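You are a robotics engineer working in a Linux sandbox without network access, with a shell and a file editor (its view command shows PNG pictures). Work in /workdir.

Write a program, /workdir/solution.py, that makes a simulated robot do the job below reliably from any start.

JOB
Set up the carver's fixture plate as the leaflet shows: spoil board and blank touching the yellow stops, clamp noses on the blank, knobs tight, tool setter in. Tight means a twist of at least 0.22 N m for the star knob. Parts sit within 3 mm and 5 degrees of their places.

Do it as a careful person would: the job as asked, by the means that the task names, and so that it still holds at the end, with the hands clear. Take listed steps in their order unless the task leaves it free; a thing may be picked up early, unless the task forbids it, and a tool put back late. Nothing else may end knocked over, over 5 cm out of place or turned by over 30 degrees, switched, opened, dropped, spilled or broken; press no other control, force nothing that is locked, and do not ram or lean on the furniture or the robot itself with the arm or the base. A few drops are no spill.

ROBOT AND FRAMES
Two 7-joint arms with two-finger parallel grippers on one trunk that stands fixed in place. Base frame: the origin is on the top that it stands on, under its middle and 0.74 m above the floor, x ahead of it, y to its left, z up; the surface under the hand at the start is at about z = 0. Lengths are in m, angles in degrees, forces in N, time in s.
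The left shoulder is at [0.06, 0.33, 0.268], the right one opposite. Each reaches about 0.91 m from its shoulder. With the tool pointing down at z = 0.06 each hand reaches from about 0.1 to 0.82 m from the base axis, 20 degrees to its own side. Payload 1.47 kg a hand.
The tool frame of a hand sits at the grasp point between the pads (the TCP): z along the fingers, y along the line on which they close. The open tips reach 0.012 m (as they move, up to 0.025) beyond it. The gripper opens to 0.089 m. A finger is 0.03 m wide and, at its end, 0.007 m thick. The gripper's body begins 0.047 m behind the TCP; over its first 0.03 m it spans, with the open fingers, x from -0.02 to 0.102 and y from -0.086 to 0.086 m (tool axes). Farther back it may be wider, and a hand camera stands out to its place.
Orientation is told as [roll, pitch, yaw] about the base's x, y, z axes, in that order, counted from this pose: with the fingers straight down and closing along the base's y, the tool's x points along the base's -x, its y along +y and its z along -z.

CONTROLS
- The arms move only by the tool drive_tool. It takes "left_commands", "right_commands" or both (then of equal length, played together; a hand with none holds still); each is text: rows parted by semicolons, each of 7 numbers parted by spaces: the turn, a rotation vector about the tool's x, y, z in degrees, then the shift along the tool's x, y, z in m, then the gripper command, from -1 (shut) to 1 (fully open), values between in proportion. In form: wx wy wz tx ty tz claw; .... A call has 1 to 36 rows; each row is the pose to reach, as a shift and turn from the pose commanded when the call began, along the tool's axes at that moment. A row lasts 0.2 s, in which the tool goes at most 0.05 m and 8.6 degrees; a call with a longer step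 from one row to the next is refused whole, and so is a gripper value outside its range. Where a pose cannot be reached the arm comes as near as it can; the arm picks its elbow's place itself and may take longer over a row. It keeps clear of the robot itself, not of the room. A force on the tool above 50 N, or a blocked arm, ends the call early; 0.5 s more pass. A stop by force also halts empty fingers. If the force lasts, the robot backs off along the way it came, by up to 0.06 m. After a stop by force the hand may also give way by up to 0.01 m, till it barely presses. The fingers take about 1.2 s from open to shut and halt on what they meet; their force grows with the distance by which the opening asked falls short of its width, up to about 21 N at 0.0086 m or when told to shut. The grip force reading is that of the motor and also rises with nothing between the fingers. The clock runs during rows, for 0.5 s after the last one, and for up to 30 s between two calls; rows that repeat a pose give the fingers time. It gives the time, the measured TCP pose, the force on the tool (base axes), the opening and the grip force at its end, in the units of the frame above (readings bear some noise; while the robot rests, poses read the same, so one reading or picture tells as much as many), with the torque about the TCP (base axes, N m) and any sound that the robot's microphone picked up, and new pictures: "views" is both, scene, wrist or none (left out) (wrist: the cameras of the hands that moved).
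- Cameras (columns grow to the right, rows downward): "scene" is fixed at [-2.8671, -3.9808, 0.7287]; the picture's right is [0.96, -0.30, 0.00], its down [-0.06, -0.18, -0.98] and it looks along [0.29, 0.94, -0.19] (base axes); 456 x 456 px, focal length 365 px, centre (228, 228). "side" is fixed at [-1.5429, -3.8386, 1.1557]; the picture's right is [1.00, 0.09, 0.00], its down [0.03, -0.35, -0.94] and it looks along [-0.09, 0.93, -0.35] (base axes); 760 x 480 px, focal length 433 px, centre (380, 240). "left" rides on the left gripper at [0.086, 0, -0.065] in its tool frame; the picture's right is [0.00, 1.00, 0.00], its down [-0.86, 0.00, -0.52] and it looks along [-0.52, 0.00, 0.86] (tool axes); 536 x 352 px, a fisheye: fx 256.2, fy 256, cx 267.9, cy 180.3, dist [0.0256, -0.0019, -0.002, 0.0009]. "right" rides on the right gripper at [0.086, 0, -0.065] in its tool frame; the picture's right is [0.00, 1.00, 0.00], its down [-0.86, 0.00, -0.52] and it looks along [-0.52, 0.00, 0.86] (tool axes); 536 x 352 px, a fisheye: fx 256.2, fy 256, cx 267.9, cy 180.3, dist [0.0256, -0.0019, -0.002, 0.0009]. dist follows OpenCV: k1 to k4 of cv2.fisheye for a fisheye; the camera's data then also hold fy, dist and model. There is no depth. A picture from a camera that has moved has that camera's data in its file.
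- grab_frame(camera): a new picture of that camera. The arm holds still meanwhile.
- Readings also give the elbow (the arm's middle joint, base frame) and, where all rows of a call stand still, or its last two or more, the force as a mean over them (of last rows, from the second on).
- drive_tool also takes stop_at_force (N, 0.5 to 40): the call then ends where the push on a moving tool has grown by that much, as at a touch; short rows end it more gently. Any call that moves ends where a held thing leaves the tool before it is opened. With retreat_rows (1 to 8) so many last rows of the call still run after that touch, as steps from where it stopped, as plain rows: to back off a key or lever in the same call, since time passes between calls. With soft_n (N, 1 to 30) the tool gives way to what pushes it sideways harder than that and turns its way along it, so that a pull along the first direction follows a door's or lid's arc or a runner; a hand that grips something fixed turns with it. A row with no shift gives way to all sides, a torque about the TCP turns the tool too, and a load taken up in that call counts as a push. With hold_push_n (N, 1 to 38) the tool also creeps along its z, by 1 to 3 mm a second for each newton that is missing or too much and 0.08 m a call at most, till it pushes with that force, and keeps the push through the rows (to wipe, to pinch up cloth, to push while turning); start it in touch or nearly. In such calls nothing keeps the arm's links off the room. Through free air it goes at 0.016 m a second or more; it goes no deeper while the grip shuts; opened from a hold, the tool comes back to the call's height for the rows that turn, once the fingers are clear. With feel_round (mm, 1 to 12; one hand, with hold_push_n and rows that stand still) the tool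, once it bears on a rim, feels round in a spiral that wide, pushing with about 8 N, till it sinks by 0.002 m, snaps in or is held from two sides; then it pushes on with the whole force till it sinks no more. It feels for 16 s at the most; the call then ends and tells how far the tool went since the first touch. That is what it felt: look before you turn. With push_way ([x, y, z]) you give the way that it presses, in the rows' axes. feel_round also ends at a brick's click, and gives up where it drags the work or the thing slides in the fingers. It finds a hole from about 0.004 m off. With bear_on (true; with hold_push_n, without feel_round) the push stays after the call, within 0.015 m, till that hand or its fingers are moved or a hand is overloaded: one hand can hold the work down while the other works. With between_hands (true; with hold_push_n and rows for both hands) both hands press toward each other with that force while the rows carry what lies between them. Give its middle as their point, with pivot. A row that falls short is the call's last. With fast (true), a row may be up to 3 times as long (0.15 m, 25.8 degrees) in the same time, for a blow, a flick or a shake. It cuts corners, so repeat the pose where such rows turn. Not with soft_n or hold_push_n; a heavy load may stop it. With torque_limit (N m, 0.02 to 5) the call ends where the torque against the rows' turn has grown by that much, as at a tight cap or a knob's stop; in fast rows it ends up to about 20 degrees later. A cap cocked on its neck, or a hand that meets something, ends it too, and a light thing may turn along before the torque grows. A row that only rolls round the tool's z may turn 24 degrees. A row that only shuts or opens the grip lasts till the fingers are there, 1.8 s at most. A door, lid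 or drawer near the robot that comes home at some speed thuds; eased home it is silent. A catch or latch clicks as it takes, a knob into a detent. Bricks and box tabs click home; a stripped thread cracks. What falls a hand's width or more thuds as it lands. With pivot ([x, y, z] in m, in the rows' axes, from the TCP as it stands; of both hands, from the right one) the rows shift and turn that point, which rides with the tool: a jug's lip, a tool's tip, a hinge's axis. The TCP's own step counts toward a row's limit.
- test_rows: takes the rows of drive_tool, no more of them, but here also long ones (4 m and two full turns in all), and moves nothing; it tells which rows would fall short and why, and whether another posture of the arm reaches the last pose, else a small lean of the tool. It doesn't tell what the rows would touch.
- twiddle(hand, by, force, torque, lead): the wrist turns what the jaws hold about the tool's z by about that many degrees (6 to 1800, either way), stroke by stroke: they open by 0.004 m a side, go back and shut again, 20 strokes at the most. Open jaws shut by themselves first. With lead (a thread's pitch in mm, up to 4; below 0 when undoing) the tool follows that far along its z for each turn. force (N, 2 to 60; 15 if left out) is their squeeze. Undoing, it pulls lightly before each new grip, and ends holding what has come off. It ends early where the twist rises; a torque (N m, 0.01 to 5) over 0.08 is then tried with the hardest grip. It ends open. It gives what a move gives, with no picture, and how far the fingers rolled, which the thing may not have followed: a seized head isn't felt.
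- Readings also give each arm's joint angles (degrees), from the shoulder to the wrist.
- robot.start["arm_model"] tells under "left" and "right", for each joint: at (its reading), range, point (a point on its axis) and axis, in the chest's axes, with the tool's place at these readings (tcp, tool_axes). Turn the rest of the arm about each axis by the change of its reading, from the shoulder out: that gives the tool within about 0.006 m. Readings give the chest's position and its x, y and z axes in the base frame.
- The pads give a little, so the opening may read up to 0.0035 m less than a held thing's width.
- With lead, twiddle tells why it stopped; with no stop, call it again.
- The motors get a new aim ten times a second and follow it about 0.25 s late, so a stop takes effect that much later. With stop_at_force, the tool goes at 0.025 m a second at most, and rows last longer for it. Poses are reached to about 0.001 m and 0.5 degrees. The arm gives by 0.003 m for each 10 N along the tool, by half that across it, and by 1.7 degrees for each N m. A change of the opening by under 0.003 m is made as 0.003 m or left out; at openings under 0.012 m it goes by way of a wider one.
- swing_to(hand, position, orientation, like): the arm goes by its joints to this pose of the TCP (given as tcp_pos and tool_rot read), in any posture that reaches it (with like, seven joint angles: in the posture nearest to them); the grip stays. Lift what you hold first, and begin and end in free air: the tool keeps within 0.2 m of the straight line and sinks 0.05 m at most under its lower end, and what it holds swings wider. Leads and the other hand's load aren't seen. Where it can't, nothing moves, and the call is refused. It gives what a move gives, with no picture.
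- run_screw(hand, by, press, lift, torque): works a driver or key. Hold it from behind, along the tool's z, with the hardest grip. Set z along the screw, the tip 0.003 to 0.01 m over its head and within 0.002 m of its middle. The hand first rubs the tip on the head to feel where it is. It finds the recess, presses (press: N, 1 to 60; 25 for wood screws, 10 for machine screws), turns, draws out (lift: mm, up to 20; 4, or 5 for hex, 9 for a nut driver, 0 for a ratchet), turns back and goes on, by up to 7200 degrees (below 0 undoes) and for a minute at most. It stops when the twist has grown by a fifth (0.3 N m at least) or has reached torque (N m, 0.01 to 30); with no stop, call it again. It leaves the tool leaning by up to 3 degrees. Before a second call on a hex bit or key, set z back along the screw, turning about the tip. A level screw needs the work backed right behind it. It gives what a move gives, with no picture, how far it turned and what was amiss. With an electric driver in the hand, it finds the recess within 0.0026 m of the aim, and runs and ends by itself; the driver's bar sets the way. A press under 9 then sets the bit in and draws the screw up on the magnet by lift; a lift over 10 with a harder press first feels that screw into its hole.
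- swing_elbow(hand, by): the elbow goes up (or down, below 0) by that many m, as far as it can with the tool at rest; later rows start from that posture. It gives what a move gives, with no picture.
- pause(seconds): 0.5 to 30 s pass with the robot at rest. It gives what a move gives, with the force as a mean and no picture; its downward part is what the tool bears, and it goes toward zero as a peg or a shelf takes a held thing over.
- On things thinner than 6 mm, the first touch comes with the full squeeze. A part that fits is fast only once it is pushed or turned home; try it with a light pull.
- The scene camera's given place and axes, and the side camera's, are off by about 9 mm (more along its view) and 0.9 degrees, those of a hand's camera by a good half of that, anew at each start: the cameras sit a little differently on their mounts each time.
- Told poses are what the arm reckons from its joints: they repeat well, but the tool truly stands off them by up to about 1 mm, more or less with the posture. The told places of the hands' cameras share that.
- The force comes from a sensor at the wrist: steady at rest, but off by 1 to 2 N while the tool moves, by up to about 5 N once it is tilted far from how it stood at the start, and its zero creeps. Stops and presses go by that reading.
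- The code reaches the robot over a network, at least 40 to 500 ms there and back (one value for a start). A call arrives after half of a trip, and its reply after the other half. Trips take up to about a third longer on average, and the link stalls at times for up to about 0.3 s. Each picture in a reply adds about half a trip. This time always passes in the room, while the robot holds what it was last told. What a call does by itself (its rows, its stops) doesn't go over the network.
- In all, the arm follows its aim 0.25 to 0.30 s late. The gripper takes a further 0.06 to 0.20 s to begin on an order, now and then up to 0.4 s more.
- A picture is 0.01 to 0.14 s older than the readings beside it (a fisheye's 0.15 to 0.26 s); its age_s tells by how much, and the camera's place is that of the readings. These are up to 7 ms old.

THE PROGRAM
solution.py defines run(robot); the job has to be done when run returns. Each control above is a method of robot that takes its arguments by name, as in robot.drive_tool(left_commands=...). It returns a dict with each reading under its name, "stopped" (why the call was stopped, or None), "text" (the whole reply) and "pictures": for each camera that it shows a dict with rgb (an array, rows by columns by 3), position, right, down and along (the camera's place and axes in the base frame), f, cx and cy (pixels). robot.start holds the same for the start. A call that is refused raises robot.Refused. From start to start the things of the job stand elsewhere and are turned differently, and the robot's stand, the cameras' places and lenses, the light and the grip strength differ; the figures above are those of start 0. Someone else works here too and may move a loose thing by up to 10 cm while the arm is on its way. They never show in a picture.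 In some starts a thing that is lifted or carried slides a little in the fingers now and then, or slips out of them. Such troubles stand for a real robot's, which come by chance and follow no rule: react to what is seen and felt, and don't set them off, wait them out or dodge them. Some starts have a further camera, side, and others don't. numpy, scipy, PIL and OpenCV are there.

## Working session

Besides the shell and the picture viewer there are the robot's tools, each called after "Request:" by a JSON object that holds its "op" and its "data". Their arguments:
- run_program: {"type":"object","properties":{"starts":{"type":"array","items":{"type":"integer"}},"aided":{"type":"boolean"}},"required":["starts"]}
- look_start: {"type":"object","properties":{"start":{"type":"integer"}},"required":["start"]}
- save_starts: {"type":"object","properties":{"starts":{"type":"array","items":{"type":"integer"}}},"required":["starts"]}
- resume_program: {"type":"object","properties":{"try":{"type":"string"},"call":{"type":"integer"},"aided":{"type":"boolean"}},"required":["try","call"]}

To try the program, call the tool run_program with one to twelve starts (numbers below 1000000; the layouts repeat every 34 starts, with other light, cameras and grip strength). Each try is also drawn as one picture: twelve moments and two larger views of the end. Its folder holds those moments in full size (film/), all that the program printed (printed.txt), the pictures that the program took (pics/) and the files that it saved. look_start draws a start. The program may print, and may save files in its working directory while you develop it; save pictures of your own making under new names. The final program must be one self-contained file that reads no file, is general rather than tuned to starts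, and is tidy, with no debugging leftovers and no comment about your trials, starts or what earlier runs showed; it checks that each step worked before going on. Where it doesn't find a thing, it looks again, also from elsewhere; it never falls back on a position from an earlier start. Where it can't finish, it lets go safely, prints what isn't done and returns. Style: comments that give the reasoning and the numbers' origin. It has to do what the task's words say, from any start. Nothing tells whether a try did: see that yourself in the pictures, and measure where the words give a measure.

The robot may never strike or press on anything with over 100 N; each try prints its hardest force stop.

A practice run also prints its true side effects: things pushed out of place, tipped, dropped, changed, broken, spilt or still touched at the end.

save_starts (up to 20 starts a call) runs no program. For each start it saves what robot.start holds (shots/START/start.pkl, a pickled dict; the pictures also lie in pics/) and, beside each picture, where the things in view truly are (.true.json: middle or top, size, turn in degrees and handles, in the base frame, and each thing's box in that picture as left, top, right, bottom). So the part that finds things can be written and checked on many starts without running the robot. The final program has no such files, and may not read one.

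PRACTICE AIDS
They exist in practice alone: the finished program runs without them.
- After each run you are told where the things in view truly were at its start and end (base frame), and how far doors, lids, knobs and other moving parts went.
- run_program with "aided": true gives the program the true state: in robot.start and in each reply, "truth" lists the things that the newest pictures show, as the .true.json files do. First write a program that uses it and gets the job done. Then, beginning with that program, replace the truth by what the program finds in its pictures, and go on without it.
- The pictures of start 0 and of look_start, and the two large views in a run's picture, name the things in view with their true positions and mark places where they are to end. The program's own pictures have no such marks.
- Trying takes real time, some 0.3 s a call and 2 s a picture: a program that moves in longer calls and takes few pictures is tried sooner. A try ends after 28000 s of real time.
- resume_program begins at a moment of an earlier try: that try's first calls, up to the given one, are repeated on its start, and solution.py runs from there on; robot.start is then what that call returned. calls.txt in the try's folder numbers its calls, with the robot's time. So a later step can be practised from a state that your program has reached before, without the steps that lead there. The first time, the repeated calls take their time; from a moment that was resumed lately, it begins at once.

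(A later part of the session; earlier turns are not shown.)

```bash
cd /workdir && sed -n 1000,1440p solution.py
```

```text
        choices = itertools.product(range(len(targets)), np.linspace(*self.limits[6], 42)[1:-1], (1, -1))
        which, q7, branch = np.array(list(choices)).T
        which, twist = which.astype(int), self.handed * Z
        R6 = targets[which, :3, :3] @ tool[:3, :3].T @ about(twist, -q7)
        wrist = targets[which, :3, 3] - R6 @ hand - self.shoulder
        bend = ((wrist ** 2).sum(1) - upper @ upper - fore @ fore) / (2 * norm(upper) * norm(fore))
        q4 = np.radians(angle(upper, fore)) + np.arccos(np.clip(bend, -1, 1))
        in4, in6 = seen_from(about(Y, q4), upper) + fore, seen_from(R6, wrist)
        lean = in4[:, 2] / np.hypot(in6[:, 0], in6[:, 2])
        q6 = np.arctan2(-in6[:, 0], in6[:, 2]) + branch * np.arccos(np.clip(lean, -1, 1))
        R5 = R6 @ about(Y, -q6)
        in5 = seen_from(R5, wrist) * np.sign(in4[:, :1])
        q5 = self.handed * np.arctan2(-in5[:, 1], in5[:, 0])
        R3 = R5 @ about(twist, -q5) @ about(Y, -q4)
        q1, q3 = self.handed * np.arctan2([R3[:, 1, 2], R3[:, 2, 1]], [R3[:, 0, 2], -R3[:, 2, 0]])
        q = np.c_[q1, np.arccos(np.clip(R3[:, 2, 2], -1, 1)), q3, q4, q5, q6, q7]
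        q = np.vstack([q, q * (1, -1, 1, 1, 1, 1, 1) + (np.pi, 0, np.pi, 0, 0, 0, 0)])
        q = (q + np.pi) % (2 * np.pi) - np.pi
        keep = np.tile((abs(bend) < 1) & (abs(lean) < 1), 2) & self.allows(q)
        return q[keep], np.tile(which, 2)[keep]

    def guard_gap(self, points):
        """How far points lie outside the zone round this arm's column that the robot keeps its hands out of.

        By test_rows it is 0.068 m in radius, and set forward by 17 mm at the foot and 7 mm higher up.
        """
        x, y, z = np.moveaxis(points - self.shoulder * (1, 1, 0), -1, 0)
        return np.hypot(x - np.where(z < 0.095, 0.017, 0.007), y) - 0.068 + np.maximum(z - 0.19, 0)

    def allows(self, q):
        return ((q > self.limits[:, 0]) & (q < self.limits[:, 1])).all(1)

    def balls(self, q, hand):
        """The tool poses, and the middles and radii of the links' balls followed by the hand's."""
        moves = self.moves(q)
        tools = moves[:, 6] @ self.tool
        middles = np.concatenate([apply_each(moves[:, self.carriers], self.middles), carry(tools, hand[:, :3])], 1)
        return tools, middles, np.r_[LINK_BALLS[:, 4], hand[:, 3]]


class Arm:
    """One arm with its hand and camera. load: the held part's corners in the tool frame."""

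    def __init__(self, robot, side, room):
        self.robot, self.side, self.room = robot, side, room
        self.chain = Chain(robot.start, side)
        self.other = None
        self.mount, self.plate = CAMERA_MOUNT, None
        self.tint = bench_tint(np.asarray(robot.start["pictures"][side]["rgb"]))
        self.aim, self.load = FULL_OPENING, NO_LOAD
        self.tried, self.shunned = self.chain.told, []
        self.trail = collections.deque(maxlen=12)
        self.dice = np.random.default_rng(0)
        self.read(robot.start)

    def read(self, reply):
        rotation = Rotation.from_euler("xyz", reply[self.side + "_tool_rot"], degrees=True).as_matrix()
        self.T = pose(rotation, reply[self.side + "_tcp_pos"]) @ TOOL_DOWN
        self.q = np.radians(reply[self.side + "_joint angles"])
        self.opening = reply[self.side + "_opening"]
        self.force = np.array(reply[self.side + "_force"])
        self.reply = reply

    def call(self, control, **arguments):
        """Use one of the robot's controls; tells why it was stopped, if it was."""
        try:
            self.read(getattr(self.robot, control)(**arguments))
        except self.robot.Refused as refusal:
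            raise Trouble(f"{control} was refused: {refusal}") from None
        return self.reply["stopped"]

    def rows(self, poses):
        """Rows count from the measured pose, so the servo's steady error cancels out."""
        steps = [inv(self.T) @ T for T in poses]
        rows = [(*Rotation.from_matrix(step[:3, :3]).as_rotvec(degrees=True), *step[:3, 3], 2 * self.aim / FULL_OPENING - 1)
                for step in steps]
        return {self.side + "_commands": "; ".join(" ".join(f"{value:.5f}" for value in row) for row in rows)}

    def foreseen(self, poses):
        """The postures in which drive_tool would go through poses, beginning with the present one."""
        return np.vstack(list(itertools.accumulate(poses, lambda q, T: self.chain.solve(T[None], q)[0], initial=self.q[None])))

    def can_drive(self, poses):
        """Whether the robot finds that it can reach poses, and the arm would stay clear of the room in them."""
        air = self.clearance(self.foreseen(poses), self.opening, self.load, self.other.q, aloft=False)
        return air.min() > AIR - SETTLING and "fall short" not in self.robot.test_rows(**self.rows(poses))["text"]

    def drive(self, poses, views="none", **options):
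        """Go through poses, one a row."""
        for first in range(0, len(poses), 36):
            stopped = self.call("drive_tool", **self.rows(poses[first:first + 36]), views=views, **options)
            if stopped:
                return stopped
        return None

    def move(self, target, step=0.04, start=None, **options):
        """Go straight to a pose; start: where the line begins, if the tool stands a little off it."""
        return self.drive(line(self.T if start is None else start, target, step), **options)

    def feel(self, step):
        """Take a small step and tell the force on the tool once it rests.

        The pose's error is left alone: making up for it reverses joints, which jolts the tips by 2 mm.
        """
        self.drive([shift(step) @ self.T] * 4)
        return np.array(self.reply.get(self.side + "_mean force", self.force))

    def set_opening(self, opening):
        self.aim = float(np.clip(opening, 0, FULL_OPENING))
        self.drive([self.T] * 2)

    def picture(self):
        """Two still rows first, because a picture is up to 0.26 s older than the readings."""
        self.drive([self.T] * 2, views="wrist")
        if self.side not in self.reply["pictures"]:
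            self.call("grab_frame", camera=self.side)
        return self.view()

    def view(self):
        view = View(self.reply["pictures"][self.side], self.side, self.T, self.mount, self.tint)
        view.clear &= ~view.cover([apply(self.T, box(*size)) for size in hand_boxes(self.opening)[:9]], 2)
        return view

    def clearance(self, q, opening, load, other_q, aloft=True):
        """The least air round the arm in each posture; aloft: also under the hand and its load."""
        hand = hand_balls(opening)
        if len(load):
            # Five balls along the load's longest extent.
            middle = load.mean(0)
            along = np.linalg.svd(load - middle, full_matrices=False)[2][0]
            reach = (load - middle) @ along
            girth = norm(load - middle - np.outer(reach, along), axis=1).max()
            spots = middle + np.outer(np.linspace(-1, 1, 5) * max(abs(reach).max() - girth / 2, 0), along)
            hand = np.vstack([hand, np.c_[spots, np.full(5, girth)]])
        tools, middles, radii = self.chain.balls(q, hand)
        _, theirs, their_radii = self.other.chain.balls(other_q[None], hand_balls(FULL_OPENING))
        robot = np.vstack([MAST, self.other.chain.column, np.c_[theirs[0], their_radii]])
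        # Links can meet only if three or more joints lie between them.
        carriers = np.r_[self.chain.carriers, np.full(len(hand), 7)]
        near, far = np.nonzero(carriers[:, None] + 3 <= carriers)
        apart = [ball_gap(middles, robot) - radii - SWING_AIR * aloft,
                 (ball_gap(middles, self.chain.column) - radii)[:, carriers > 2],
                 norm(middles[:, near] - middles[:, far], axis=2) - radii[near] - radii[far]]
        shell = carry(tools, np.vstack([hand_shell(round(opening, 2)), load]))
        gaps = [gap + AIR - CLOSE_AIR for gap in (*apart, self.room.gap(shell))]
        gaps += [arm.chain.guard_gap(shell[:, :len(shell[0]) - len(load)]) + AIR - GUARD_AIR for arm in (self, self.other)]
        gaps += [(self.room.gap(middles) - radii)[:, (carriers > 0) & (carriers < 7)],
                 (middles[..., 2] - radii - self.room.floor + WAY_AIR)[:, (carriers > 1) & (carriers < 6)]]
        if aloft:
            gaps.append(shell[..., 2] - self.room.floor + WAY_AIR)
        return np.min([gap.reshape(len(q), -1).min(1) for gap in gaps], 0)

    def reach(self, tools, opening, load=NO_LOAD):
        """For each tool pose, the best posture to come straight down on it from, and its cost.

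        The cost is infinite where there is none. The other arm is taken to be at rest.
        """
        tools = np.array(tools)
        best, costs = np.zeros((len(tools), 7)), np.full(len(tools), np.inf)
        lifts = np.maximum(HOVER - carry(tools, np.vstack([hand_corners(opening), load]))[..., 2].min(1), 0)
        q, which = self.chain.postures(tools)
        # Prefer a plain posture near the present one, not stretched, with the last joint well in range.
        cost = (0.12 * norm((q - self.q) * JOINT_WEIGHTS, axis=1) + 0.25 * abs(q[:, 2]) + 0.25 * abs(q[:, 4])
                + 0.4 * ramp(abs(q[:, 6]), 2.0, 2.7) + 0.5 * ramp(q[:, 3], 0.9, 0.5) + (abs(q[:, 2]) > PLAIN_TWIST))
        # Each target's postures are tried from the cheapest on, four at a time.
        order = np.lexsort((cost, which))
        rank = np.arange(len(q)) - np.searchsorted(which[order], which[order])
        for batch in range(12):
            trying = order[(rank // 4 == batch) & (cost[order] < costs[which[order]])]
            posture, air = q[trying], np.full(len(trying), np.inf)
            for share in (0, 0.5, 1):
                if len(trying):
                    raised = tools[which[trying]]
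                    raised[:, 2, 3] += share * lifts[which[trying]]
                    posture, reached = self.chain.solve(raised, posture)
                    air = np.minimum(air, self.clearance(posture, opening, load, REST, aloft=share == 1))
                    keep = reached & self.chain.allows(posture) & (air > AIR)
                    trying, posture, air = trying[keep], posture[keep], air[keep]
            # A posture in which things went wrong costs more, and is given up after the third time.
            mishaps = ramp(cdist(posture, np.reshape(self.shunned, (-1, 7))), 0.5, 0.2).sum(1)
            totals = cost[trying] + 0.6 * ramp(air, WAY_AIR, AIR) + np.where(mishaps < 2.5, mishaps, np.inf)
            for n, above, total in zip(which[trying], posture, totals):
                if total < costs[n]:
                    best[n], costs[n] = above, total
        return best, costs

    def route(self, goal):
        """Postures that lead to the goal by straight joint moves, from a lazily checked road map."""
        def air(q):
            return self.clearance(q, self.opening, self.load, self.other.q)

        def tilt(q):
            return np.degrees(np.arccos(np.clip(-self.chain.forward(q)[0][:, 2, 2], -1, 1)))

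        def free(q):
            """Near the ends, which may be tight, less air has to do."""
            needed = (at_ends - 0.003 + 0.025 * cdist(q * JOINT_WEIGHTS, nodes[:2] * JOINT_WEIGHTS)).min(1)
            return (air(q) > np.minimum(needed, WAY_AIR)) & (tilt(q) < most_tilt) & (abs(q[:, 2]) < most_twist)

        nodes, verdicts = np.array([self.q, goal]), {}
        # swing_to keeps to the posture asked for only while the tool points more or less down.
        at_ends, most_tilt = air(nodes), max(45, tilt(nodes).max() + 5)
        most_twist = max(PLAIN_TWIST, *abs(nodes[:, 2])) + 0.3
        for spread in (None, 0, 0.25, 0.5, 0.9, 0.5):
            if spread is not None:
                q = np.linspace(self.q, goal, 7).repeat(8, 0) + self.dice.normal(0, spread, (56, 7))
                raised = self.chain.forward(q)[0]
                raised[:, 2, 3] += np.tile(np.linspace(0.02, 0.23, 8), 7)
                raised[:, :3, :3] = Rotation.from_rotvec(np.cross(Z, raised[:, :3, 2])).as_matrix() @ raised[:, :3, :3]
                # Out of an awkward posture, the way it came is the likeliest way.
                q = np.vstack([self.chain.solve(raised, q)[0], *(self.trail if spread == 0.25 else ())])
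                nodes = np.vstack([nodes, q[self.chain.allows(q) & free(q)]])
            # Every further leg costs a halt; a length of zero means that there is no leg.
            lengths = cdist(nodes * JOINT_WEIGHTS, nodes * JOINT_WEIGHTS) + 0.3
            for _ in range(2 * len(nodes)):
                for leg in [leg for leg, fine in verdicts.items() if not fine]:
                    lengths[leg] = 0
                before = dijkstra(lengths, indices=0, return_predecessors=True)[1]
                way = [1]
                while way[0] > 0:
                    way.insert(0, before[way[0]])
                if way[0] < 0:
                    break
                for a, b in zip(way, way[1:]):
                    if (a, b) not in verdicts:
                        steps = 3 + int(norm((nodes[a] - nodes[b]) * JOINT_WEIGHTS) / 0.04)
                        verdicts[a, b] = free(np.linspace(nodes[a], nodes[b], steps)).all()
                if all(verdicts[leg] for leg in zip(way, way[1:])):
                    return nodes[way[1:]]
        raise Trouble(f"the {self.side} arm finds no free way")

    def rise(self):
        """Go straight up until the hand and its load are above everything on the bench.

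        If the robot's guard holds it down, it first backs out the way the fingers point.
        """
        for back in (0, 0.008, 0.016, 0.016):
            short = HOVER - apply(self.T, np.vstack([hand_corners(self.opening), self.load]))[:, 2].min()
            if short < 0.008:
                return None
            start = self.T @ shift(-back * Z)
            stopped = self.drive([start] * bool(back) + line(start, shift(short * Z) @ start, 0.025))
            if stopped:
                return stopped
        return "it cannot rise"

    def off(self, q):
        """How far the arm stands off a posture, from the elbow on: a plumb upper arm may turn on the spot."""
        here, there = self.chain.balls(np.array([self.q, q]), hand_balls(self.opening))[1]
        return norm(here - there, axis=1)[np.flatnonzero(self.chain.carriers > 1)[0]:].max()

    def legs(self, start, end):
        """swing_to moves all joints evenly unless the tool strays 0.2 m or sinks 0.05 m; such legs are halved."""
        path = self.chain.forward(np.linspace(start, end, 15))[0][:, :3, 3]
        if norm(path - np.linspace(path[0], path[-1], 15), axis=1).max() < 0.15 and path[:, 2].min() > path[[0, -1], 2].min() - 0.03:
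            return [end]
        return self.legs(start, (start + end) / 2) + self.legs((start + end) / 2, end)

    def swing(self, q):
        self.trail.append(self.q)
        tools = self.chain.forward(np.linspace(self.q, q, 15))[0]
        angles = Rotation.from_matrix((tools[-1] @ TOOL_DOWN)[:3, :3]).as_euler("xyz", degrees=True)
        try:
            return self.call("swing_to", hand=self.side, position=tools[-1, :3, 3].tolist(), orientation=angles.tolist(),
                             like=np.degrees(q).tolist())
        except Trouble:
            # drive_tool can follow the same way, if the postures that it will pick are free too.
            rows = [T for a, b in zip(tools, tools[1:]) for T in line(a, b, 0.03)]
            postures = self.foreseen(rows)
            air = self.clearance(postures, self.opening, self.load, self.other.q)
            if air.min() < min(air[0] - 0.003, AIR) or not self.chain.allows(postures[-1:]):
                raise
            return self.drive(rows)

    def travel(self, goal):
        """Go to a posture above the bench's clutter; the way is planned anew if a leg ends off its posture."""
        self.tried = goal
        stopped = self.rise()
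        for _ in range(4 * (not stopped and abs(goal - self.q).max() > 0.01)):
            for q in [q for leg in itertools.pairwise([self.q, *self.route(goal)]) for q in self.legs(*leg)]:
                stopped = self.swing(q)
                if stopped or self.off(q) > 0.025 or abs(self.q - q).max() > 0.3:
                    break
            if stopped or self.off(goal) < 0.025:
                break
        if stopped:
            raise Trouble(f"the {self.side} arm was stopped on its way: {stopped}")
        if norm((self.chain.forward(goal[None])[0][0] - self.T)[:3, 3]) > 0.02:
            raise Trouble(f"the {self.side} arm does not get there")

    def retire(self):
        if abs(self.q - REST).max() > 0.15:
            self.travel(REST)


def line(start, end, step):
    """Poses from start to end, at most step and 7 degrees apart."""
    count = int(max(norm(end[:3, 3] - start[:3, 3]) / step, np.degrees(norm(rotation_between(start, end))) / 7)) + 1
    return [blend(start, end, (n + 1) / count) for n in range(count)]


class Relief:
    """The heights of things on the bench on a 1 mm grid, widened by each of several margins."""
    CORNER = np.array([-0.15, -0.85])
    MARGINS = (1, 2, 3, 5, 8, 12)

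    def __init__(self, bodies):
        # Heights are stored in half millimetres.
        self.height = np.zeros((1700, 1000), np.uint8)
        for corners in sorted(bodies, key=lambda corners: corners[:, 2].max()):
            rim = cv2.convexHull(np.round((corners[:, :2] - self.CORNER) * 8000).astype(np.int32))
            cv2.fillConvexPoly(self.height, rim, min(round(corners[:, 2].max() * 2000), 255), shift=3)
        self.widened = np.stack([cv2.dilate(self.height, disc(margin)) for margin in self.MARGINS], 2)

    def cells(self, points):
        cells = np.clip(np.round((points[..., :2] - self.CORNER) * 1000).astype(int), 0, (999, 1699))
        return cells[..., 1], cells[..., 0]

    def margin(self, points):
        """The widest margin (m) with which points can come straight down to where they are."""
        points = points[points[:, 2] < CLUTTER + 0.005]
        fits = (self.widened[self.cells(points)] / 2000 + 0.0008 < points[:, 2:]).all(0)
        return max(np.compress(fits, self.MARGINS), default=0) / 1000


# ---------------------------------------------------------------------------- knowing the bench

# Beyond this range a pixel is wider than 1.8 mm, too coarse for a stop's outline.
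SIGHT = 0.46
# One pose suits a view clearly better than another if its misfit is lower by this much.
CLEARLY = 0.12
# How far a fitted part may seem off its place (see RESTING), and how far the job lets it be.
SEATED = np.array([0.0002, 0.0002, 0.0001, 0.002, 0.002, 0.003])
MOST_OFF, MOST_TURNED = 0.003, 5
# Once fitted, the two boards have one outline. Pins and setter then stand on rings of their own
# colour, so they are told by their bright top faces, inside the chamfers.
STACKED = {BLANK: BLANK.looking([slab(0.18, 0.056, STACK) - SPOIL.height * Z])}
TOPS = {shape: shape.looking([lathe((radius, shape.height))])
        for shape, radius in ((STOP, 0.0068), (POST, 0.0098), (SETTER, 0.009))}
BALL = lathe(*((np.cos(a), np.sin(a)) for a in np.radians([-75, -45, -15, 15, 45, 75]))) * 1.1


class Bench:
    """What is known of the things on the bench, and the looking that keeps it up to date."""

    def __init__(self, robot):
        self.room = Room()
        self.arms = left, right = [Arm(robot, side, self.room) for side in ("left", "right")]
        left.other, right.other = right, left
        self.uprights = np.vstack([MAST, left.chain.column, right.chain.column])
        self.screens = [BALL * ball[3] + ball[:3] for ball in MAST]
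        self.screens += [body + arm.chain.shoulder * (1, 1, 0) for body in COLUMN_BODIES for arm in self.arms]
        self.arm = left
        self.plate = None
        self.parts = []
        self.overviews = []

    def loose(self, shape):
        return [part for part in self.parts if part.shape is shape and part.place is None and part.held is None]

    def movable(self):
        return [part for shape in SHAPES if shape is not BLOCK for part in self.loose(shape)]

    def lying_on(self, part):
        """The loose parts that rest on a part or hang over it."""
        outline = np.vstack(part.bodies)
        return [other for other in self.movable() if other.middle[2] > part.middle[2] + 0.002
                and beyond(outline, apply(other.T, other.shape.skin)).min() < 0.001]

    def missing(self, shape):
        return shape.count - sum(part.shape is shape for part in self.parts)

    def set_plate(self, plate):
        self.plate = plate
        for part in self.parts:
            if part.place is not None:
                part.T = plate @ part.place

    def on_plate(self, point):
        return (abs(apply(inv(self.plate), point)[:2]) < PLATE_BODY[:, :2].max(0)).all()

    def relief(self, without=None):
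        bodies = [apply(self.plate, body) for body in (PLATE_BODY, *STUD_BODIES)]
        return Relief(bodies + [body for part in self.parts if part is not without for body in part.bodies])

    def send(self, arm, q, opening=None):
        """Bring an arm to a posture; only one arm is ever out over the bench."""
        arm.other.retire()
        self.arm = arm
        if arm.plate is not None:
            self.set_plate(arm.plate)
        if opening is not None and opening < arm.aim:
            arm.set_opening(opening)
        arm.travel(q)
        if opening is not None and opening > arm.aim:
            arm.set_opening(opening)

    def look(self):
        """A picture from where the working hand is, with all that hides the bench marked."""
        view = self.arm.picture()
        view.clear &= ~view.cover(self.screens)
        if self.room.leaflet is not None and self.arm.plate is not None:
            self.paint(view)
        return view

    def look_at(self, point, distance, unlike=()):
        """Aim a camera at a point, from another side than those of the views in unlike.

        Where none can be aimed, the view is the one from where the hand happens to be.
        """
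        tools, costs = [], []
        for yaw, pitch, further in itertools.product(range(0, 360, 30), (0, 20, -20), (0, 0.05, 0.12)):
            tool = tool_pose((0, 0, 0), yaw, pitch)
            camera = tool @ CAMERA_MOUNT
            tool[:3, 3] = point - camera[:3, 3] - (distance + further) * camera[:3, 2]
            ray = point - np.outer(np.linspace(0.05, distance, 8), camera[:3, 2])
            tools.append(tool)
            costs.append(15 * further + 0.5 * (pitch < 0) + 2 * (min(self.room.gap(ray).min(), ball_gap(ray, self.uprights).min()) < 0.02)
                         + sum(3 * ramp(angle(camera[:2, 2], view.T[:2, 2]), 100, 20) for view in unlike))
        options = []
        for arm in self.arms:
            postures, reach = arm.reach(tools, arm.opening, arm.load)
            options += [(cost + 0.6 * (arm is not self.arm), arm, q) for cost, q in zip(reach + costs, postures)]
        for _, arm, q in sorted((option for option in options if np.isfinite(option[0])), key=lambda option: option[0])[:3]:
            try:
                self.send(arm, q)
                break
            except Trouble as trouble:
                print(f"Looking from elsewhere: {trouble}.")
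        return self.look()

    def measure_room(self):
        """Walls stand where the bench's colour ends; the leaflet stands behind the plate."""
        origin = np.array([0.3, 0, 0]) if self.plate is None else self.plate[:3, 3] * (1, 1, 0)
        left = bench_edge(self.overviews, origin, Y, np.linspace(-0.15, 0.3, 40))
        front = bench_edge(self.overviews, origin, X, np.r_[np.linspace(-0.5, -0.3, 20), np.linspace(0.3, 0.5, 20)])
        if left is not None:
            self.room.left = origin[1] + left - 0.005
        if front is not None:
            self.room.front = origin[0] + front - 0.005
        if self.plate is not None:
```

```bash
cd /workdir && sed -n 1440,1860p solution.py
```

```text
        if self.plate is not None:
            self.room.leaflet = find_leaflet(self.overviews, self.plate)

    def get_bearings(self):
        """Find the walls, the plate and the leaflet, and calibrate both hand cameras on the plate."""
        self.overviews = [arm.view() for arm in self.arms]
        self.measure_room()
        self.plate = find_plate(self.overviews)
        for y in (0.1, -0.1, 0.3, -0.3, 0.0):
            if self.plate is None:
                self.overviews.append(self.look_at(np.array([0.3, y, 0]), 0.45, unlike=self.overviews[-1:]))
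                self.plate = find_plate(self.overviews[-1:])
        if self.plate is None:
            raise Trouble("the fixture plate is nowhere to be seen")
        self.measure_room()
        for arm in self.arms[::-1]:
            self.calibrate_camera(arm)
        self.measure_room()
        self.overviews = []

    def calibrate_camera(self, arm):
        """Only the last joint turns between the views, so the arm's own error stays the same."""
        for height in (0.14, 0.17, 0.2):
            tools = [tool_pose(apply(self.plate, [-0.01, 0, height]), yaw) for yaw in range(0, 360, 45)]
            postures, costs = arm.reach(tools, FULL_OPENING)
            views = []
            for roll in np.radians([-135, -45, 45, 135]) if np.isfinite(costs.min()) else ():
                self.send(arm, np.r_[postures[costs.argmin(), :6], roll])
                views.append(self.look())
            mount, plate, error = calibrate(views, self.plate)
            if error < 0.6:
                for view in self.overviews + views:
                    if view.side == arm.side:
                        view.set_mount(mount)
                arm.mount, arm.plate = mount, plate
                self.set_plate(plate)
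                self.overviews += views
                return
        raise Trouble(f"the {arm.side} camera cannot make out the plate's rings")

    def annotate(self, view):
        """Mark the leaflet, what lies off the bench, and the plate with its painted rings."""
        view.clear &= ~view.cover([apply(self.room.leaflet, LEAFLET_BODY)], 2)
        pixels, y = np.dstack(np.indices(view.clear.shape)[::-1]), self.plate[1, 3]
        # The plate stands in the middle of the bench's width, and the robot at its near edge.
        on, over = ((spots[..., 0] > -0.07) & (spots[..., 0] < self.room.front) & (abs(spots[..., 1] - y) < self.room.left - y)
                    for spots in (view.ground(pixels, 0), view.ground(pixels, 0.03)))
        # A part at a wall shows against its foot, where the shade is as dark and grey as a knob.
        view.clear &= on | over
        view.painted[KNOB] = ~on
        self.paint(view)

    def paint(self, view):
        view.on_bench &= ~view.cover([apply(self.plate, PLATE_BODY)], 3)
        for shape in (STOP, POST, SETTER):
            rings = [apply(self.plate, lathe((radius + 0.001, 0)) + (*xy, 0)) for xy, radius, colour in RINGS if colour is shape]
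            view.painted[shape] = view.cover(rings, 2)
        view.painted[SETTER] &= ~view.cover([apply(self.plate, lathe((0.015, 0)) + (*POCKET, 0))])

    def levels(self, view, uv, shape):
        """The heights of the flat tops on which a part seen at a pixel may rest; it may also have dropped into its hole."""
        tops = [apply(self.plate, PLATE_BODY)]
        tops += [np.vstack(part.bodies) for part in self.parts if part.place is not None
                 or (part.shape in WOODS and shape not in WOODS and part.held is None)]
        spot = apply(inv(self.plate), view.ground(uv, PLATE_TOP + 0.018))[:2]
        levels = [PLATE_TOP - SUNK[shape] for xy, radius, colour in RINGS if colour is shape and norm(spot - xy) < radius]
        for corners in sorted(tops, key=lambda corners: -corners[:, 2].max()):
            level = corners[:, 2].max()
            outside = beyond(corners, view.ground(uv, level + 0.01))
            if outside < min(shape.radius / 2, 0.02):
                levels.append(level)
            if outside < -0.008:
                return levels
        return levels + [0]

    def sightings(self, view, colour, settled):
        """The parts of one colour that a view shows, apart from the settled ones."""
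        left_over = (view.mask(colour[0]) > 0.5) & view.usable(colour[0])
        left_over &= ~view.cover([body for part in settled for body in part.bodies], 4)
        left_over = cv2.morphologyEx(left_over.astype(np.uint8), cv2.MORPH_OPEN, disc(1)) > 0
        found, patches = [], blobs(left_over, 25)
        while patches and len(found) < 4:
            patch, middle = patches.pop(0)
            distance = norm(view.ground(middle, 0.015) - view.eye)
            # Seen end on, the slimmest part still fills a sixth of its bounding circle.
            filled = patch.sum() / (np.pi * (view.focal[0] * colour[0].radius / distance) ** 2)
            if distance > SIGHT or not 0.07 < filled < 2.5:
                continue
            # Wood is told by its tint against the bench, unless the hand has just put it there.
            known = [part.shape for part in self.parts if part.shape in colour and part.picked and part not in settled
                     and beyond(np.vstack(part.bodies), view.ground(middle, part.middle[2])) < 0]
            shape = colour[0] if colour is not WOODS else known[0] if known else view.wood_kind(patch)
            guesses = guess_poses(view, shape, patch, self.levels(view, middle, shape))
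            part = Part(shape, guesses, [view]) if guesses else None
            # The plate's holes and the shade under the clamps can pass for parts, but only roughly.
            if part and part.shown_in(view) and part.misfit < (0.4 if self.on_plate(part.middle) else 0.7):
                found.append(part)
                patches += blobs(patch & ~view.cover(part.bodies, 4), 25)
        return found

    def digest(self, view, focus=None):
        """Bring the list of parts up to date with a view; focus is measured afresh in any case."""
        self.annotate(view)
        for colour in COLOURS:
            settled, open_to_change, gone = [], [], []
            for part in (part for part in self.parts if part.shape in colour):
                seen, coloured = view.agreement(part.shape, part.T)
                distance = norm(part.middle - view.eye)
                better = distance < 0.85 * part.range or len(part.views) < 2 or coloured < 0.6
                if part.place is not None or part.held is not None:
                    settled.append(part)
                elif seen > 0.6 and coloured < 0.25 and distance < SIGHT:
                    gone.append(part)
                else:
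                    (open_to_change if part is focus or (seen > 0.7 and better) else settled).append(part)
            for new in self.sightings(view, colour, settled):
                # It is a known part if it lies where that one does, or else if that one has vanished.
                same = ([part for part in open_to_change if beyond(np.vstack(part.bodies), new.middle) < 0.012]
                        or [part for part in gone if part.shape is new.shape])
                if same:
                    old = min(same, key=lambda part: norm(part.middle - new.middle))
                    old.take_in(new)
                    (gone if old in gone else open_to_change).remove(old)
                else:
                    self.parts.append(new)
            self.parts = [part for part in self.parts if part not in gone]
            for shape in colour:
                while self.missing(shape) < 0:
                    self.parts.remove(max(self.loose(shape), key=lambda part: part.misfit + part.range))

    def showing(self, part, T, view):
        """A view with all marked that may hide a part in a pose.

        A body cannot hide the part if a plane has it on one side, and part and camera on the other.
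        """
        own = np.vstack([apply(T, part.shape.corners), view.eye])
        if part.place is not None:
            own = own[own[:, 2] > self.plate[2, 3] - 0.001]
        others = [body for other in self.parts if other is not part for body in other.bodies]
        others += [apply(self.plate, body) for body in (PLATE_BODY, *STUD_BODIES)]
        hiding = [body for body in others if not ((body.min(0) > own.max(0) - 0.001) | (body.max(0) < own.min(0) + 0.001)).any()]
        view = copy.copy(view)
        view.clear = view.clear & ~view.cover(hiding, 2)
        return view

    def measure(self, part, view):
        """A fitted part's place and its pose as one view has them, and the misfit; None if too little shows."""
        place = plate_seen_from(view, self.plate, part.middle) @ inv(self.plate) @ part.T
        shape, view = {**STACKED, **TOPS}.get(part.shape, part.shape), self.showing(part, place, view)
        view.painted = {}
        seen, coloured = view.agreement(shape, place)
        if seen < 0.5 or norm(part.middle - view.eye) > 0.3:
            return None
        if part.shape in TOPS:
            return place, *fit(shape, place, [view], SEATED * (15, 15, 1, 1, 1, 1), searches=(6, 4, 3, 2), colour=ANY)
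        T, misfit = fit(shape, place, [view], searches=(10, 6, 3, 3))
        return place, T, misfit if coloured > 0.3 else 1

    def astray(self, part, view):
        """Whether a view shows a fitted part off its place (None if it shows too little), and its pose there."""
        measured = self.measure(part, view)
        if measured is None:
            return None, part.T
        place, T, misfit = measured
        turned = np.degrees(norm(rotation_between(T, place)))
        return bool(misfit > 0.6 or norm((T - place)[:2, 3]) > MOST_OFF or turned > MOST_TURNED), T

    def against_stops(self, board, stops):
        """The widest gap between a board and a stop, and the most that a stop leans; zeros if no view shows it.

        A stop's top that stands further off its hole than the play allows tells the lean, to about a degree.
        """
        views = []
        for _ in range(4):
            views.append(self.look_at(board.middle, 0.2, unlike=views) if views else self.look())
            measured = [self.measure(part, views[-1]) for part in (board, *stops)]
            if all(result is not None and result[2] < 0.45 for result in measured):
                board.T, gaps, leans = measured[0][1], [], []
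                for hole, top, _ in measured[1:]:
                    off = (top - hole)[:2, 3]
                    foot = hole[:2, 3] + unit(off) * min(norm(off), PLAY)
                    gaps.append(beyond(np.vstack(board.bodies), foot) - STOP.corners[:, 0].max())
                    leans.append(np.degrees((norm(off) - PLAY) / (STOP.height - SPIGOT)))
                return max(gaps), max(leans)
        return 0, 0

    def inspect(self, part):
        """Look at a part from close by and from other sides, until its pose is beyond doubt."""
        taken = part.views[-1:]
        for _ in range(3):
            taken.append(self.look_at(part.middle, 0.2, unlike=taken))
            self.digest(taken[-1], part)
            if part not in self.parts or part.certain:
                return

    def survey(self, wanted=SHAPES, first=()):
        """Look over the bench from afar, then closer from other sides, then along its rim, until all is found."""
        inner = [(0.5, 0.33), (0.17, 0.33), (0.12, 0), (0.52, 0), (0.5, -0.33), (0.17, -0.33)]
        rim = [(0.66, 0.3), (0.55, 0.52), (0.15, 0.52), (0, 0.15), (0, -0.15), (0.15, -0.52), (0.55, -0.52), (0.66, -0.3)]
        taken = collections.defaultdict(list)
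        for spots, distance in ((inner, 0.33), (inner, 0.26), (rim, 0.28), (inner, 0.3)):
            spots = [(x, y + self.plate[1, 3]) for x, y in spots[::1 if self.arm.side == "left" else -1]]
            for spot in [tuple(point[:2]) for point in first] + spots:
                if not any(self.missing(shape) for shape in wanted):
                    return
                views = taken[tuple(np.round(spot, 1))]
                views.append(self.look_at(np.array([*spot, 0]), distance, unlike=views))
                self.digest(views[-1])


# -------------------------------------------------------------------------------- planning grasps

# The tool's tilt about its closing axis. Past these limits the camera (below zero) or the
# gripper's back comes within 15 mm of the bench; they differ by 90, enough to stand a pin up.
TILTS = (-60, -45, -30, -15, 15, 30, 45, 60)
LEAST_TILT, MOST_TILT = -33, 63
PAD = np.array(list(itertools.product(np.linspace(-PAD_HALF_WIDTH, PAD_HALF_WIDTH, 33), [0], np.linspace(-0.036, 0, 37))))
# A part that is stood up stays so after a fall this short; one that is laid down may fall twice as far.
MOST_FALL = 0.011

Grasp = collections.namedtuple("Grasp", "tool held width")
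Way = collections.namedtuple("Way", "cost arm tool opening posture")


def workable(tool):
    """Whether the fingers close about level and the hand leans no more than it may."""
    tilt = np.degrees(np.arctan2(tool[2, 0], -tool[2, 2]))
    return abs(tool[2, 1]) < 0.43 and LEAST_TILT < tilt < MOST_TILT


def grasps(shape, T, tilts, cramped=False):
    """The ways to pinch a part in a pose, tilted from whichever of its own axes points down the most.

    cramped: also far from its middle or by its ends, and with the pads' leading edge only just past the point held.
    """
    pinches = [pinch for pinch in shape.pinches if cramped or (abs(pinch[2][0]) < 0.026 and pinch[1] < 0.06)]
    if shape.spin < 180 and abs(T[2, 2]) < 0.99:
        T = T @ turn(Z, np.degrees(np.arctan2(T[2, 1], T[2, 0])))
    spins = range(0, 180, shape.spin) if abs(T[2, 2]) > 0.85 else [0]
    for spin, (axis, width, point, depth), sign, tilt in itertools.product(spins, pinches, (1, -1), tilts):
        frame = T @ turn(Z, spin)
        down = min((side * other for other in (X, Y, Z) if other @ axis == 0 for side in (1, -1)),
                   key=lambda direction: frame[2, :3] @ direction)
        across = np.cross(sign * axis, down)
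        hand = pose(np.c_[across, sign * axis, down]) @ turn(Y, tilt)
        if not workable(frame @ hand):
            continue
        # The pads' lowest corner stays 1.5 mm above the floor; the point to hold lies midway across them.
        pad = apply(hand, PAD + tip_reach(width) * Z)
        lowest, room = (pad @ down).max(), apply(frame, point)[2] - shape.lowest(T) - 0.0015
        # Along a lying round part or on its ends, the pads have enough of it when they only just reach the point.
        pasts = [max(0.006, 0.35 * width)] + [0.002 * axis[2]] * bool(shape.spin < 180 and not down[2])
        leads = [(side * across, past) for side in (1, -1) if side * tilt >= 0 for past in pasts]
        for lead, past in leads if cramped else [(0 * across, 0)]:
            leading = pad[pad @ lead > (pad @ lead).max() - 0.0002]
            level = lowest - np.clip(max(depth, lowest - (leading @ down).max()), 0.0005, max(room, 0.0005))
            section = pad[abs(pad @ down - level) < 0.001]
            spot = section.mean(0)
            spot += lead * max(((section - spot) @ lead).max() - past, 0)
            hand[:3, 3] = point - spot - (level - spot @ down) * down
            inside, body = apply(inv(hand), shape.skin)[:, None], hand_boxes(width)[8:]
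            if not ((inside > body[:, 0] - 0.005) & (inside < body[:, 1] + 0.005)).all(2).any():
                yield Grasp(frame @ hand, inv(hand), width)


def ways(arms, tools, widths, relief, slacks, load=NO_LOAD):
    """For each tool pose, the ways in which arms can come down on it with the fingers apart.

    The cost rises as the room beside the fingers, or the slack between them and the part, shrinks.
    """
    roomy = collections.defaultdict(dict)
    for n, (tool, width) in enumerate(zip(tools, widths)):
        options = []
        for slack in slacks:
            opening = min(round(width + 2 * slack, 4), FULL_OPENING)
            margin = relief.margin(apply(tool, hand_skin(width, opening)))
            if margin:
                options.append((0.0015 / margin + 0.002 / max(slack, 0.001) + 0.012 * angle(tool[:3, 2], -Z), opening))
        if options:
            roomy[min(options)[1]][n] = min(options)[0]
    found = [[] for _ in tools]
    for arm, (opening, costs) in itertools.product(arms, roomy.items()):
        for n, posture, more in zip(costs, *arm.reach([tools[n] for n in costs], opening, load)):
            if np.isfinite(more):
                found[n].append(Way(costs[n] + more, arm, tools[n], opening, posture))
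    return found


def releases(grasp, goals):
    """(tool pose, fall) for each goal in which a grasped part can be let go.

    Where a tilted pad's corner reaches lower than the part, the part is let fall that little way.
    """
    tools = np.reshape(goals, (-1, 4, 4)) @ inv(grasp.held)
    falls = np.maximum(0.0015 - carry(tools, hand_corners(grasp.width)[:64])[..., 2].min(1), 0)
    return [(shift(fall * Z) @ tool, fall) for goal, tool, fall in zip(goals, tools, falls)
            if workable(tool) and fall < MOST_FALL * (2 - abs(goal[2, 2]))]


def plan_delivery(arm, shape, grasp, goals, relief, square=False):
    """The best way to set a grasped part down in one of the goal poses, or None.

    square: the tool's axis has to be the part's, as for turning a knob.
    """
    if square and (angle(grasp.held[:3, 2], -Z) > 4 or norm(grasp.held[:2, 3]) > 0.0025):
        return None
    options = releases(grasp, goals)
    found = ways([arm], [tool for tool, _ in options], [grasp.width] * len(options), relief, [0.004], apply(grasp.held, shape.corners))
    found = [way._replace(cost=way.cost + 100 * fall) for (_, fall), some in zip(options, found) for way in some]
    return min(found, key=lambda way: way.cost, default=None)


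def plan_move(bench, part, goals, twist, square=False, anyhow=False):
    """The cheapest (way to pick, grasp) from which the part can go to one of the goals, or None.

    A plumb hand is preferred to a tilted one; anyhow: failing both, a cramped grasp will do.
    twist: the most by which the upper arm may be twisted.
    """
    relief = bench.relief(without=part)
    deliveries = {}
    for tilts, cramped in [((0,), False), (TILTS, False)] + [((0, *TILTS), True)] * anyhow:
        options = list(grasps(part.shape, part.T, tilts, cramped))
        found = ways(bench.arms, [grasp.tool for grasp in options], [grasp.width for grasp in options],
                     relief, (0.008, 0.005, 0.003))
        picks = [(way.cost + 0.25 * (way.arm is not bench.arm) + 5 * abs(inv(grasp.held)[0, 3]), way, grasp)
                 for grasp, some in zip(options, found) for way in some if abs(way.posture[2]) < twist]
        best = (np.inf, None)
        for cost, way, grasp in sorted(picks, key=lambda pick: pick[0]):
            if cost + 0.8 > best[0]:
                break
            # Grasps that differ only by the part's symmetry are delivered alike.
            key = (way.arm, *grasp.held[:3, 2 * (part.shape.spin < 180):].round(4).flat)
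            if key not in deliveries:
                deliveries[key] = plan_delivery(way.arm, part.shape, grasp, goals, relief, square)
            if deliveries[key] is not None and cost + deliveries[key].cost < best[0]:
                best = (cost + deliveries[key].cost, (way, grasp))
        if best[1]:
            return best[1]
    return None


def attitudes(shape, T):
    """The ways to set a part down that bring it nearer to upright, best first, and then the way it lies."""
    halfway = [ON_END] if shape is CLAMP else [ON_END, inv(ON_END)]
    return [[UPRIGHT]] + [halfway] * bool(T[2, 2] < 0.5) + [[pose(T[:3, :3])]] * bool(T[2, 2] < 0.9)


def bare(bench, relief, points, level=0):
    """How far points lie from everything that stands higher than a level, and from the bench's borders."""
    low = (relief.height <= 2000 * level).astype(np.uint8)
    things = cv2.distanceTransform(low, cv2.DIST_L2, 5)[relief.cells(points)] / 1000
    return np.min([things, bench.room.gap(points), ball_gap(points, bench.uprights), points[..., 0] - 0.03], 0)


def lay_bys(bench, part, turns):
    """Poses for a part on bare spots of the bench; unless upright, it is so turned that a hand can tip it further."""
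    shape, relief = part.shape, bench.relief(without=part)
    spots = np.array(list(itertools.product(np.arange(0.14, 0.62, 0.02), bench.plate[1, 3] + np.arange(-0.5, 0.51, 0.02), [0.03])))
    # The hand needs 0.05 m more room beside tall things than the part does.
    tall = np.minimum(bench.room.gap(spots), ball_gap(spots, bench.uprights))
    room = np.min([bare(bench, relief, spots), tall - 0.05, np.full(len(spots), shape.radius + 0.07)], 0)
    handy = np.max([ramp(abs(norm(spots[:, :2] - arm.chain.shoulder[:2], axis=1) - 0.42), 0.2, 0.1) for arm in bench.arms], 0)
    # Not where it lies or has lain, since something made those places awkward.
    away = cdist(spots, [apply(T, shape.middle) for T in (part.T, *part.picked)]).min(1)
    scores = np.where((room > 0.04) & (handy > 0) & (away > 0.05), room + 0.05 * handy - 0.04 * away, 0)
    poses = []
    for _ in range(6):
        spot = spots[scores.argmax()]
        scores[norm(spots - spot, axis=1) < 0.12] = 0
        poses += [shape.resting(turn(Z, yaw) @ turned, spot, 0) for turned in turns for yaw in range(0, 360, 30)]
    poses = list(itertools.compress(poses, bare(bench, relief, carry(np.array(poses), shape.skin)).min(1) > 0.018))
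    onward = []
    for n, T in ((n, T) for n, T in enumerate(poses) if T[2, 2] < 0.3):
        nearer = [shape.resting(turned, (0, 0), 0) for turned in attitudes(shape, T)[int(T[2, 2] < -0.3)]]
        onward += [(n, grasp) for grasp in grasps(shape, T, (-30, 60), shape is CLAMP) if releases(grasp, nearer)]
    found = ways(bench.arms, [grasp.tool for _, grasp in onward], [grasp.width for _, grasp in onward], relief, [0.008])
    plain = {n for (n, _), some in zip(onward, found) for way in some if abs(way.posture[2]) < PLAIN_TWIST}
    return [poses[n] for n in sorted(plain)] or poses


def plan_drag(bench, part):
    """For a part with no room for the fingers beside it: (way, move) to drag it into the open by its top."""
    others = bench.relief(without=part)
    body = apply(part.T, part.shape.skin)
    # A standing pin would topple, and the setter has its button on top.
    if part.shape in (*PINS, SETTER) and part.lean < 45:
        return None
    top = body[body[:, 2] > body[:, 2].max() - 0.001].mean(0)
    tools = [tool_pose(top + tip_reach(0) * Z, yaw) for yaw in range(0, 360, 15)]
    options = sorted(itertools.chain(*ways(bench.arms, tools, [0] * len(tools), others, [0])), key=lambda way: way.cost)
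    # A round part on its side is dragged lengthwise if it can be, as it may roll away sideways.
    lengthwise = unit(max(part.T[:3, 2] * (1, 1, 0), part.T[:3, 0] * (0.9, 0.9, 0), key=norm))
    drags = itertools.product((0.03, 0.06, 0.09, 0.12, 0.015), range(0, 360, 45))
    for distance, heading in sorted(drags, key=lambda drag: part.lean > 45 and drag[1] % 180 > 0):
        move = distance * apply(turn(Z, heading), lengthwise)
        path = [shift(share * move) for share in np.linspace(0, 1, 7)]
        # It may graze what it lies beside, but must come no closer to anything.
        gaps = bare(bench, others, carry(np.array(path), body), body[:, 2].min() + 0.002).min(1)
        if gaps[1:].min() < min(gaps[0], 0.005) or gaps[-1] < 0.002:
            continue
        after = list(grasps(part.shape, path[-1] @ part.T, (0, *TILTS)))
        if any(ways(bench.arms, [grasp.tool for grasp in after], [grasp.width for grasp in after], others, [0.008])):
            for way in options[:6]:
                if all(ways([way.arm], [T @ way.tool for T in path], [0] * len(path), others, [0])):
                    return way, move
    return None


# ------------------------------------------------------------------------------- handling a part

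# A push that counts as a touch: the force reading is off by up to 2 N while the tool moves.
TOUCH = 4.5
# At rest the reading is steady, and this push will do: both boards slide under 1.5 N.
SNUG = 2
# A push that counts as running into something on a way that should be free.
BUMP = 8
# Near a touch each row goes 1 mm: a stop acts 0.25 s late and the arm gives 0.3 mm for each N.
CREEP = 0.001
# How far a part may be off the planned grip, along and about the tool's axes: just gripped, it
# still stands at the height at which it was seen; once lifted it can slide any way along the pads.
GRIPPED = np.array([0.003, 0.0003, 0.0002, 0.005, 0.01, 0.005])
```

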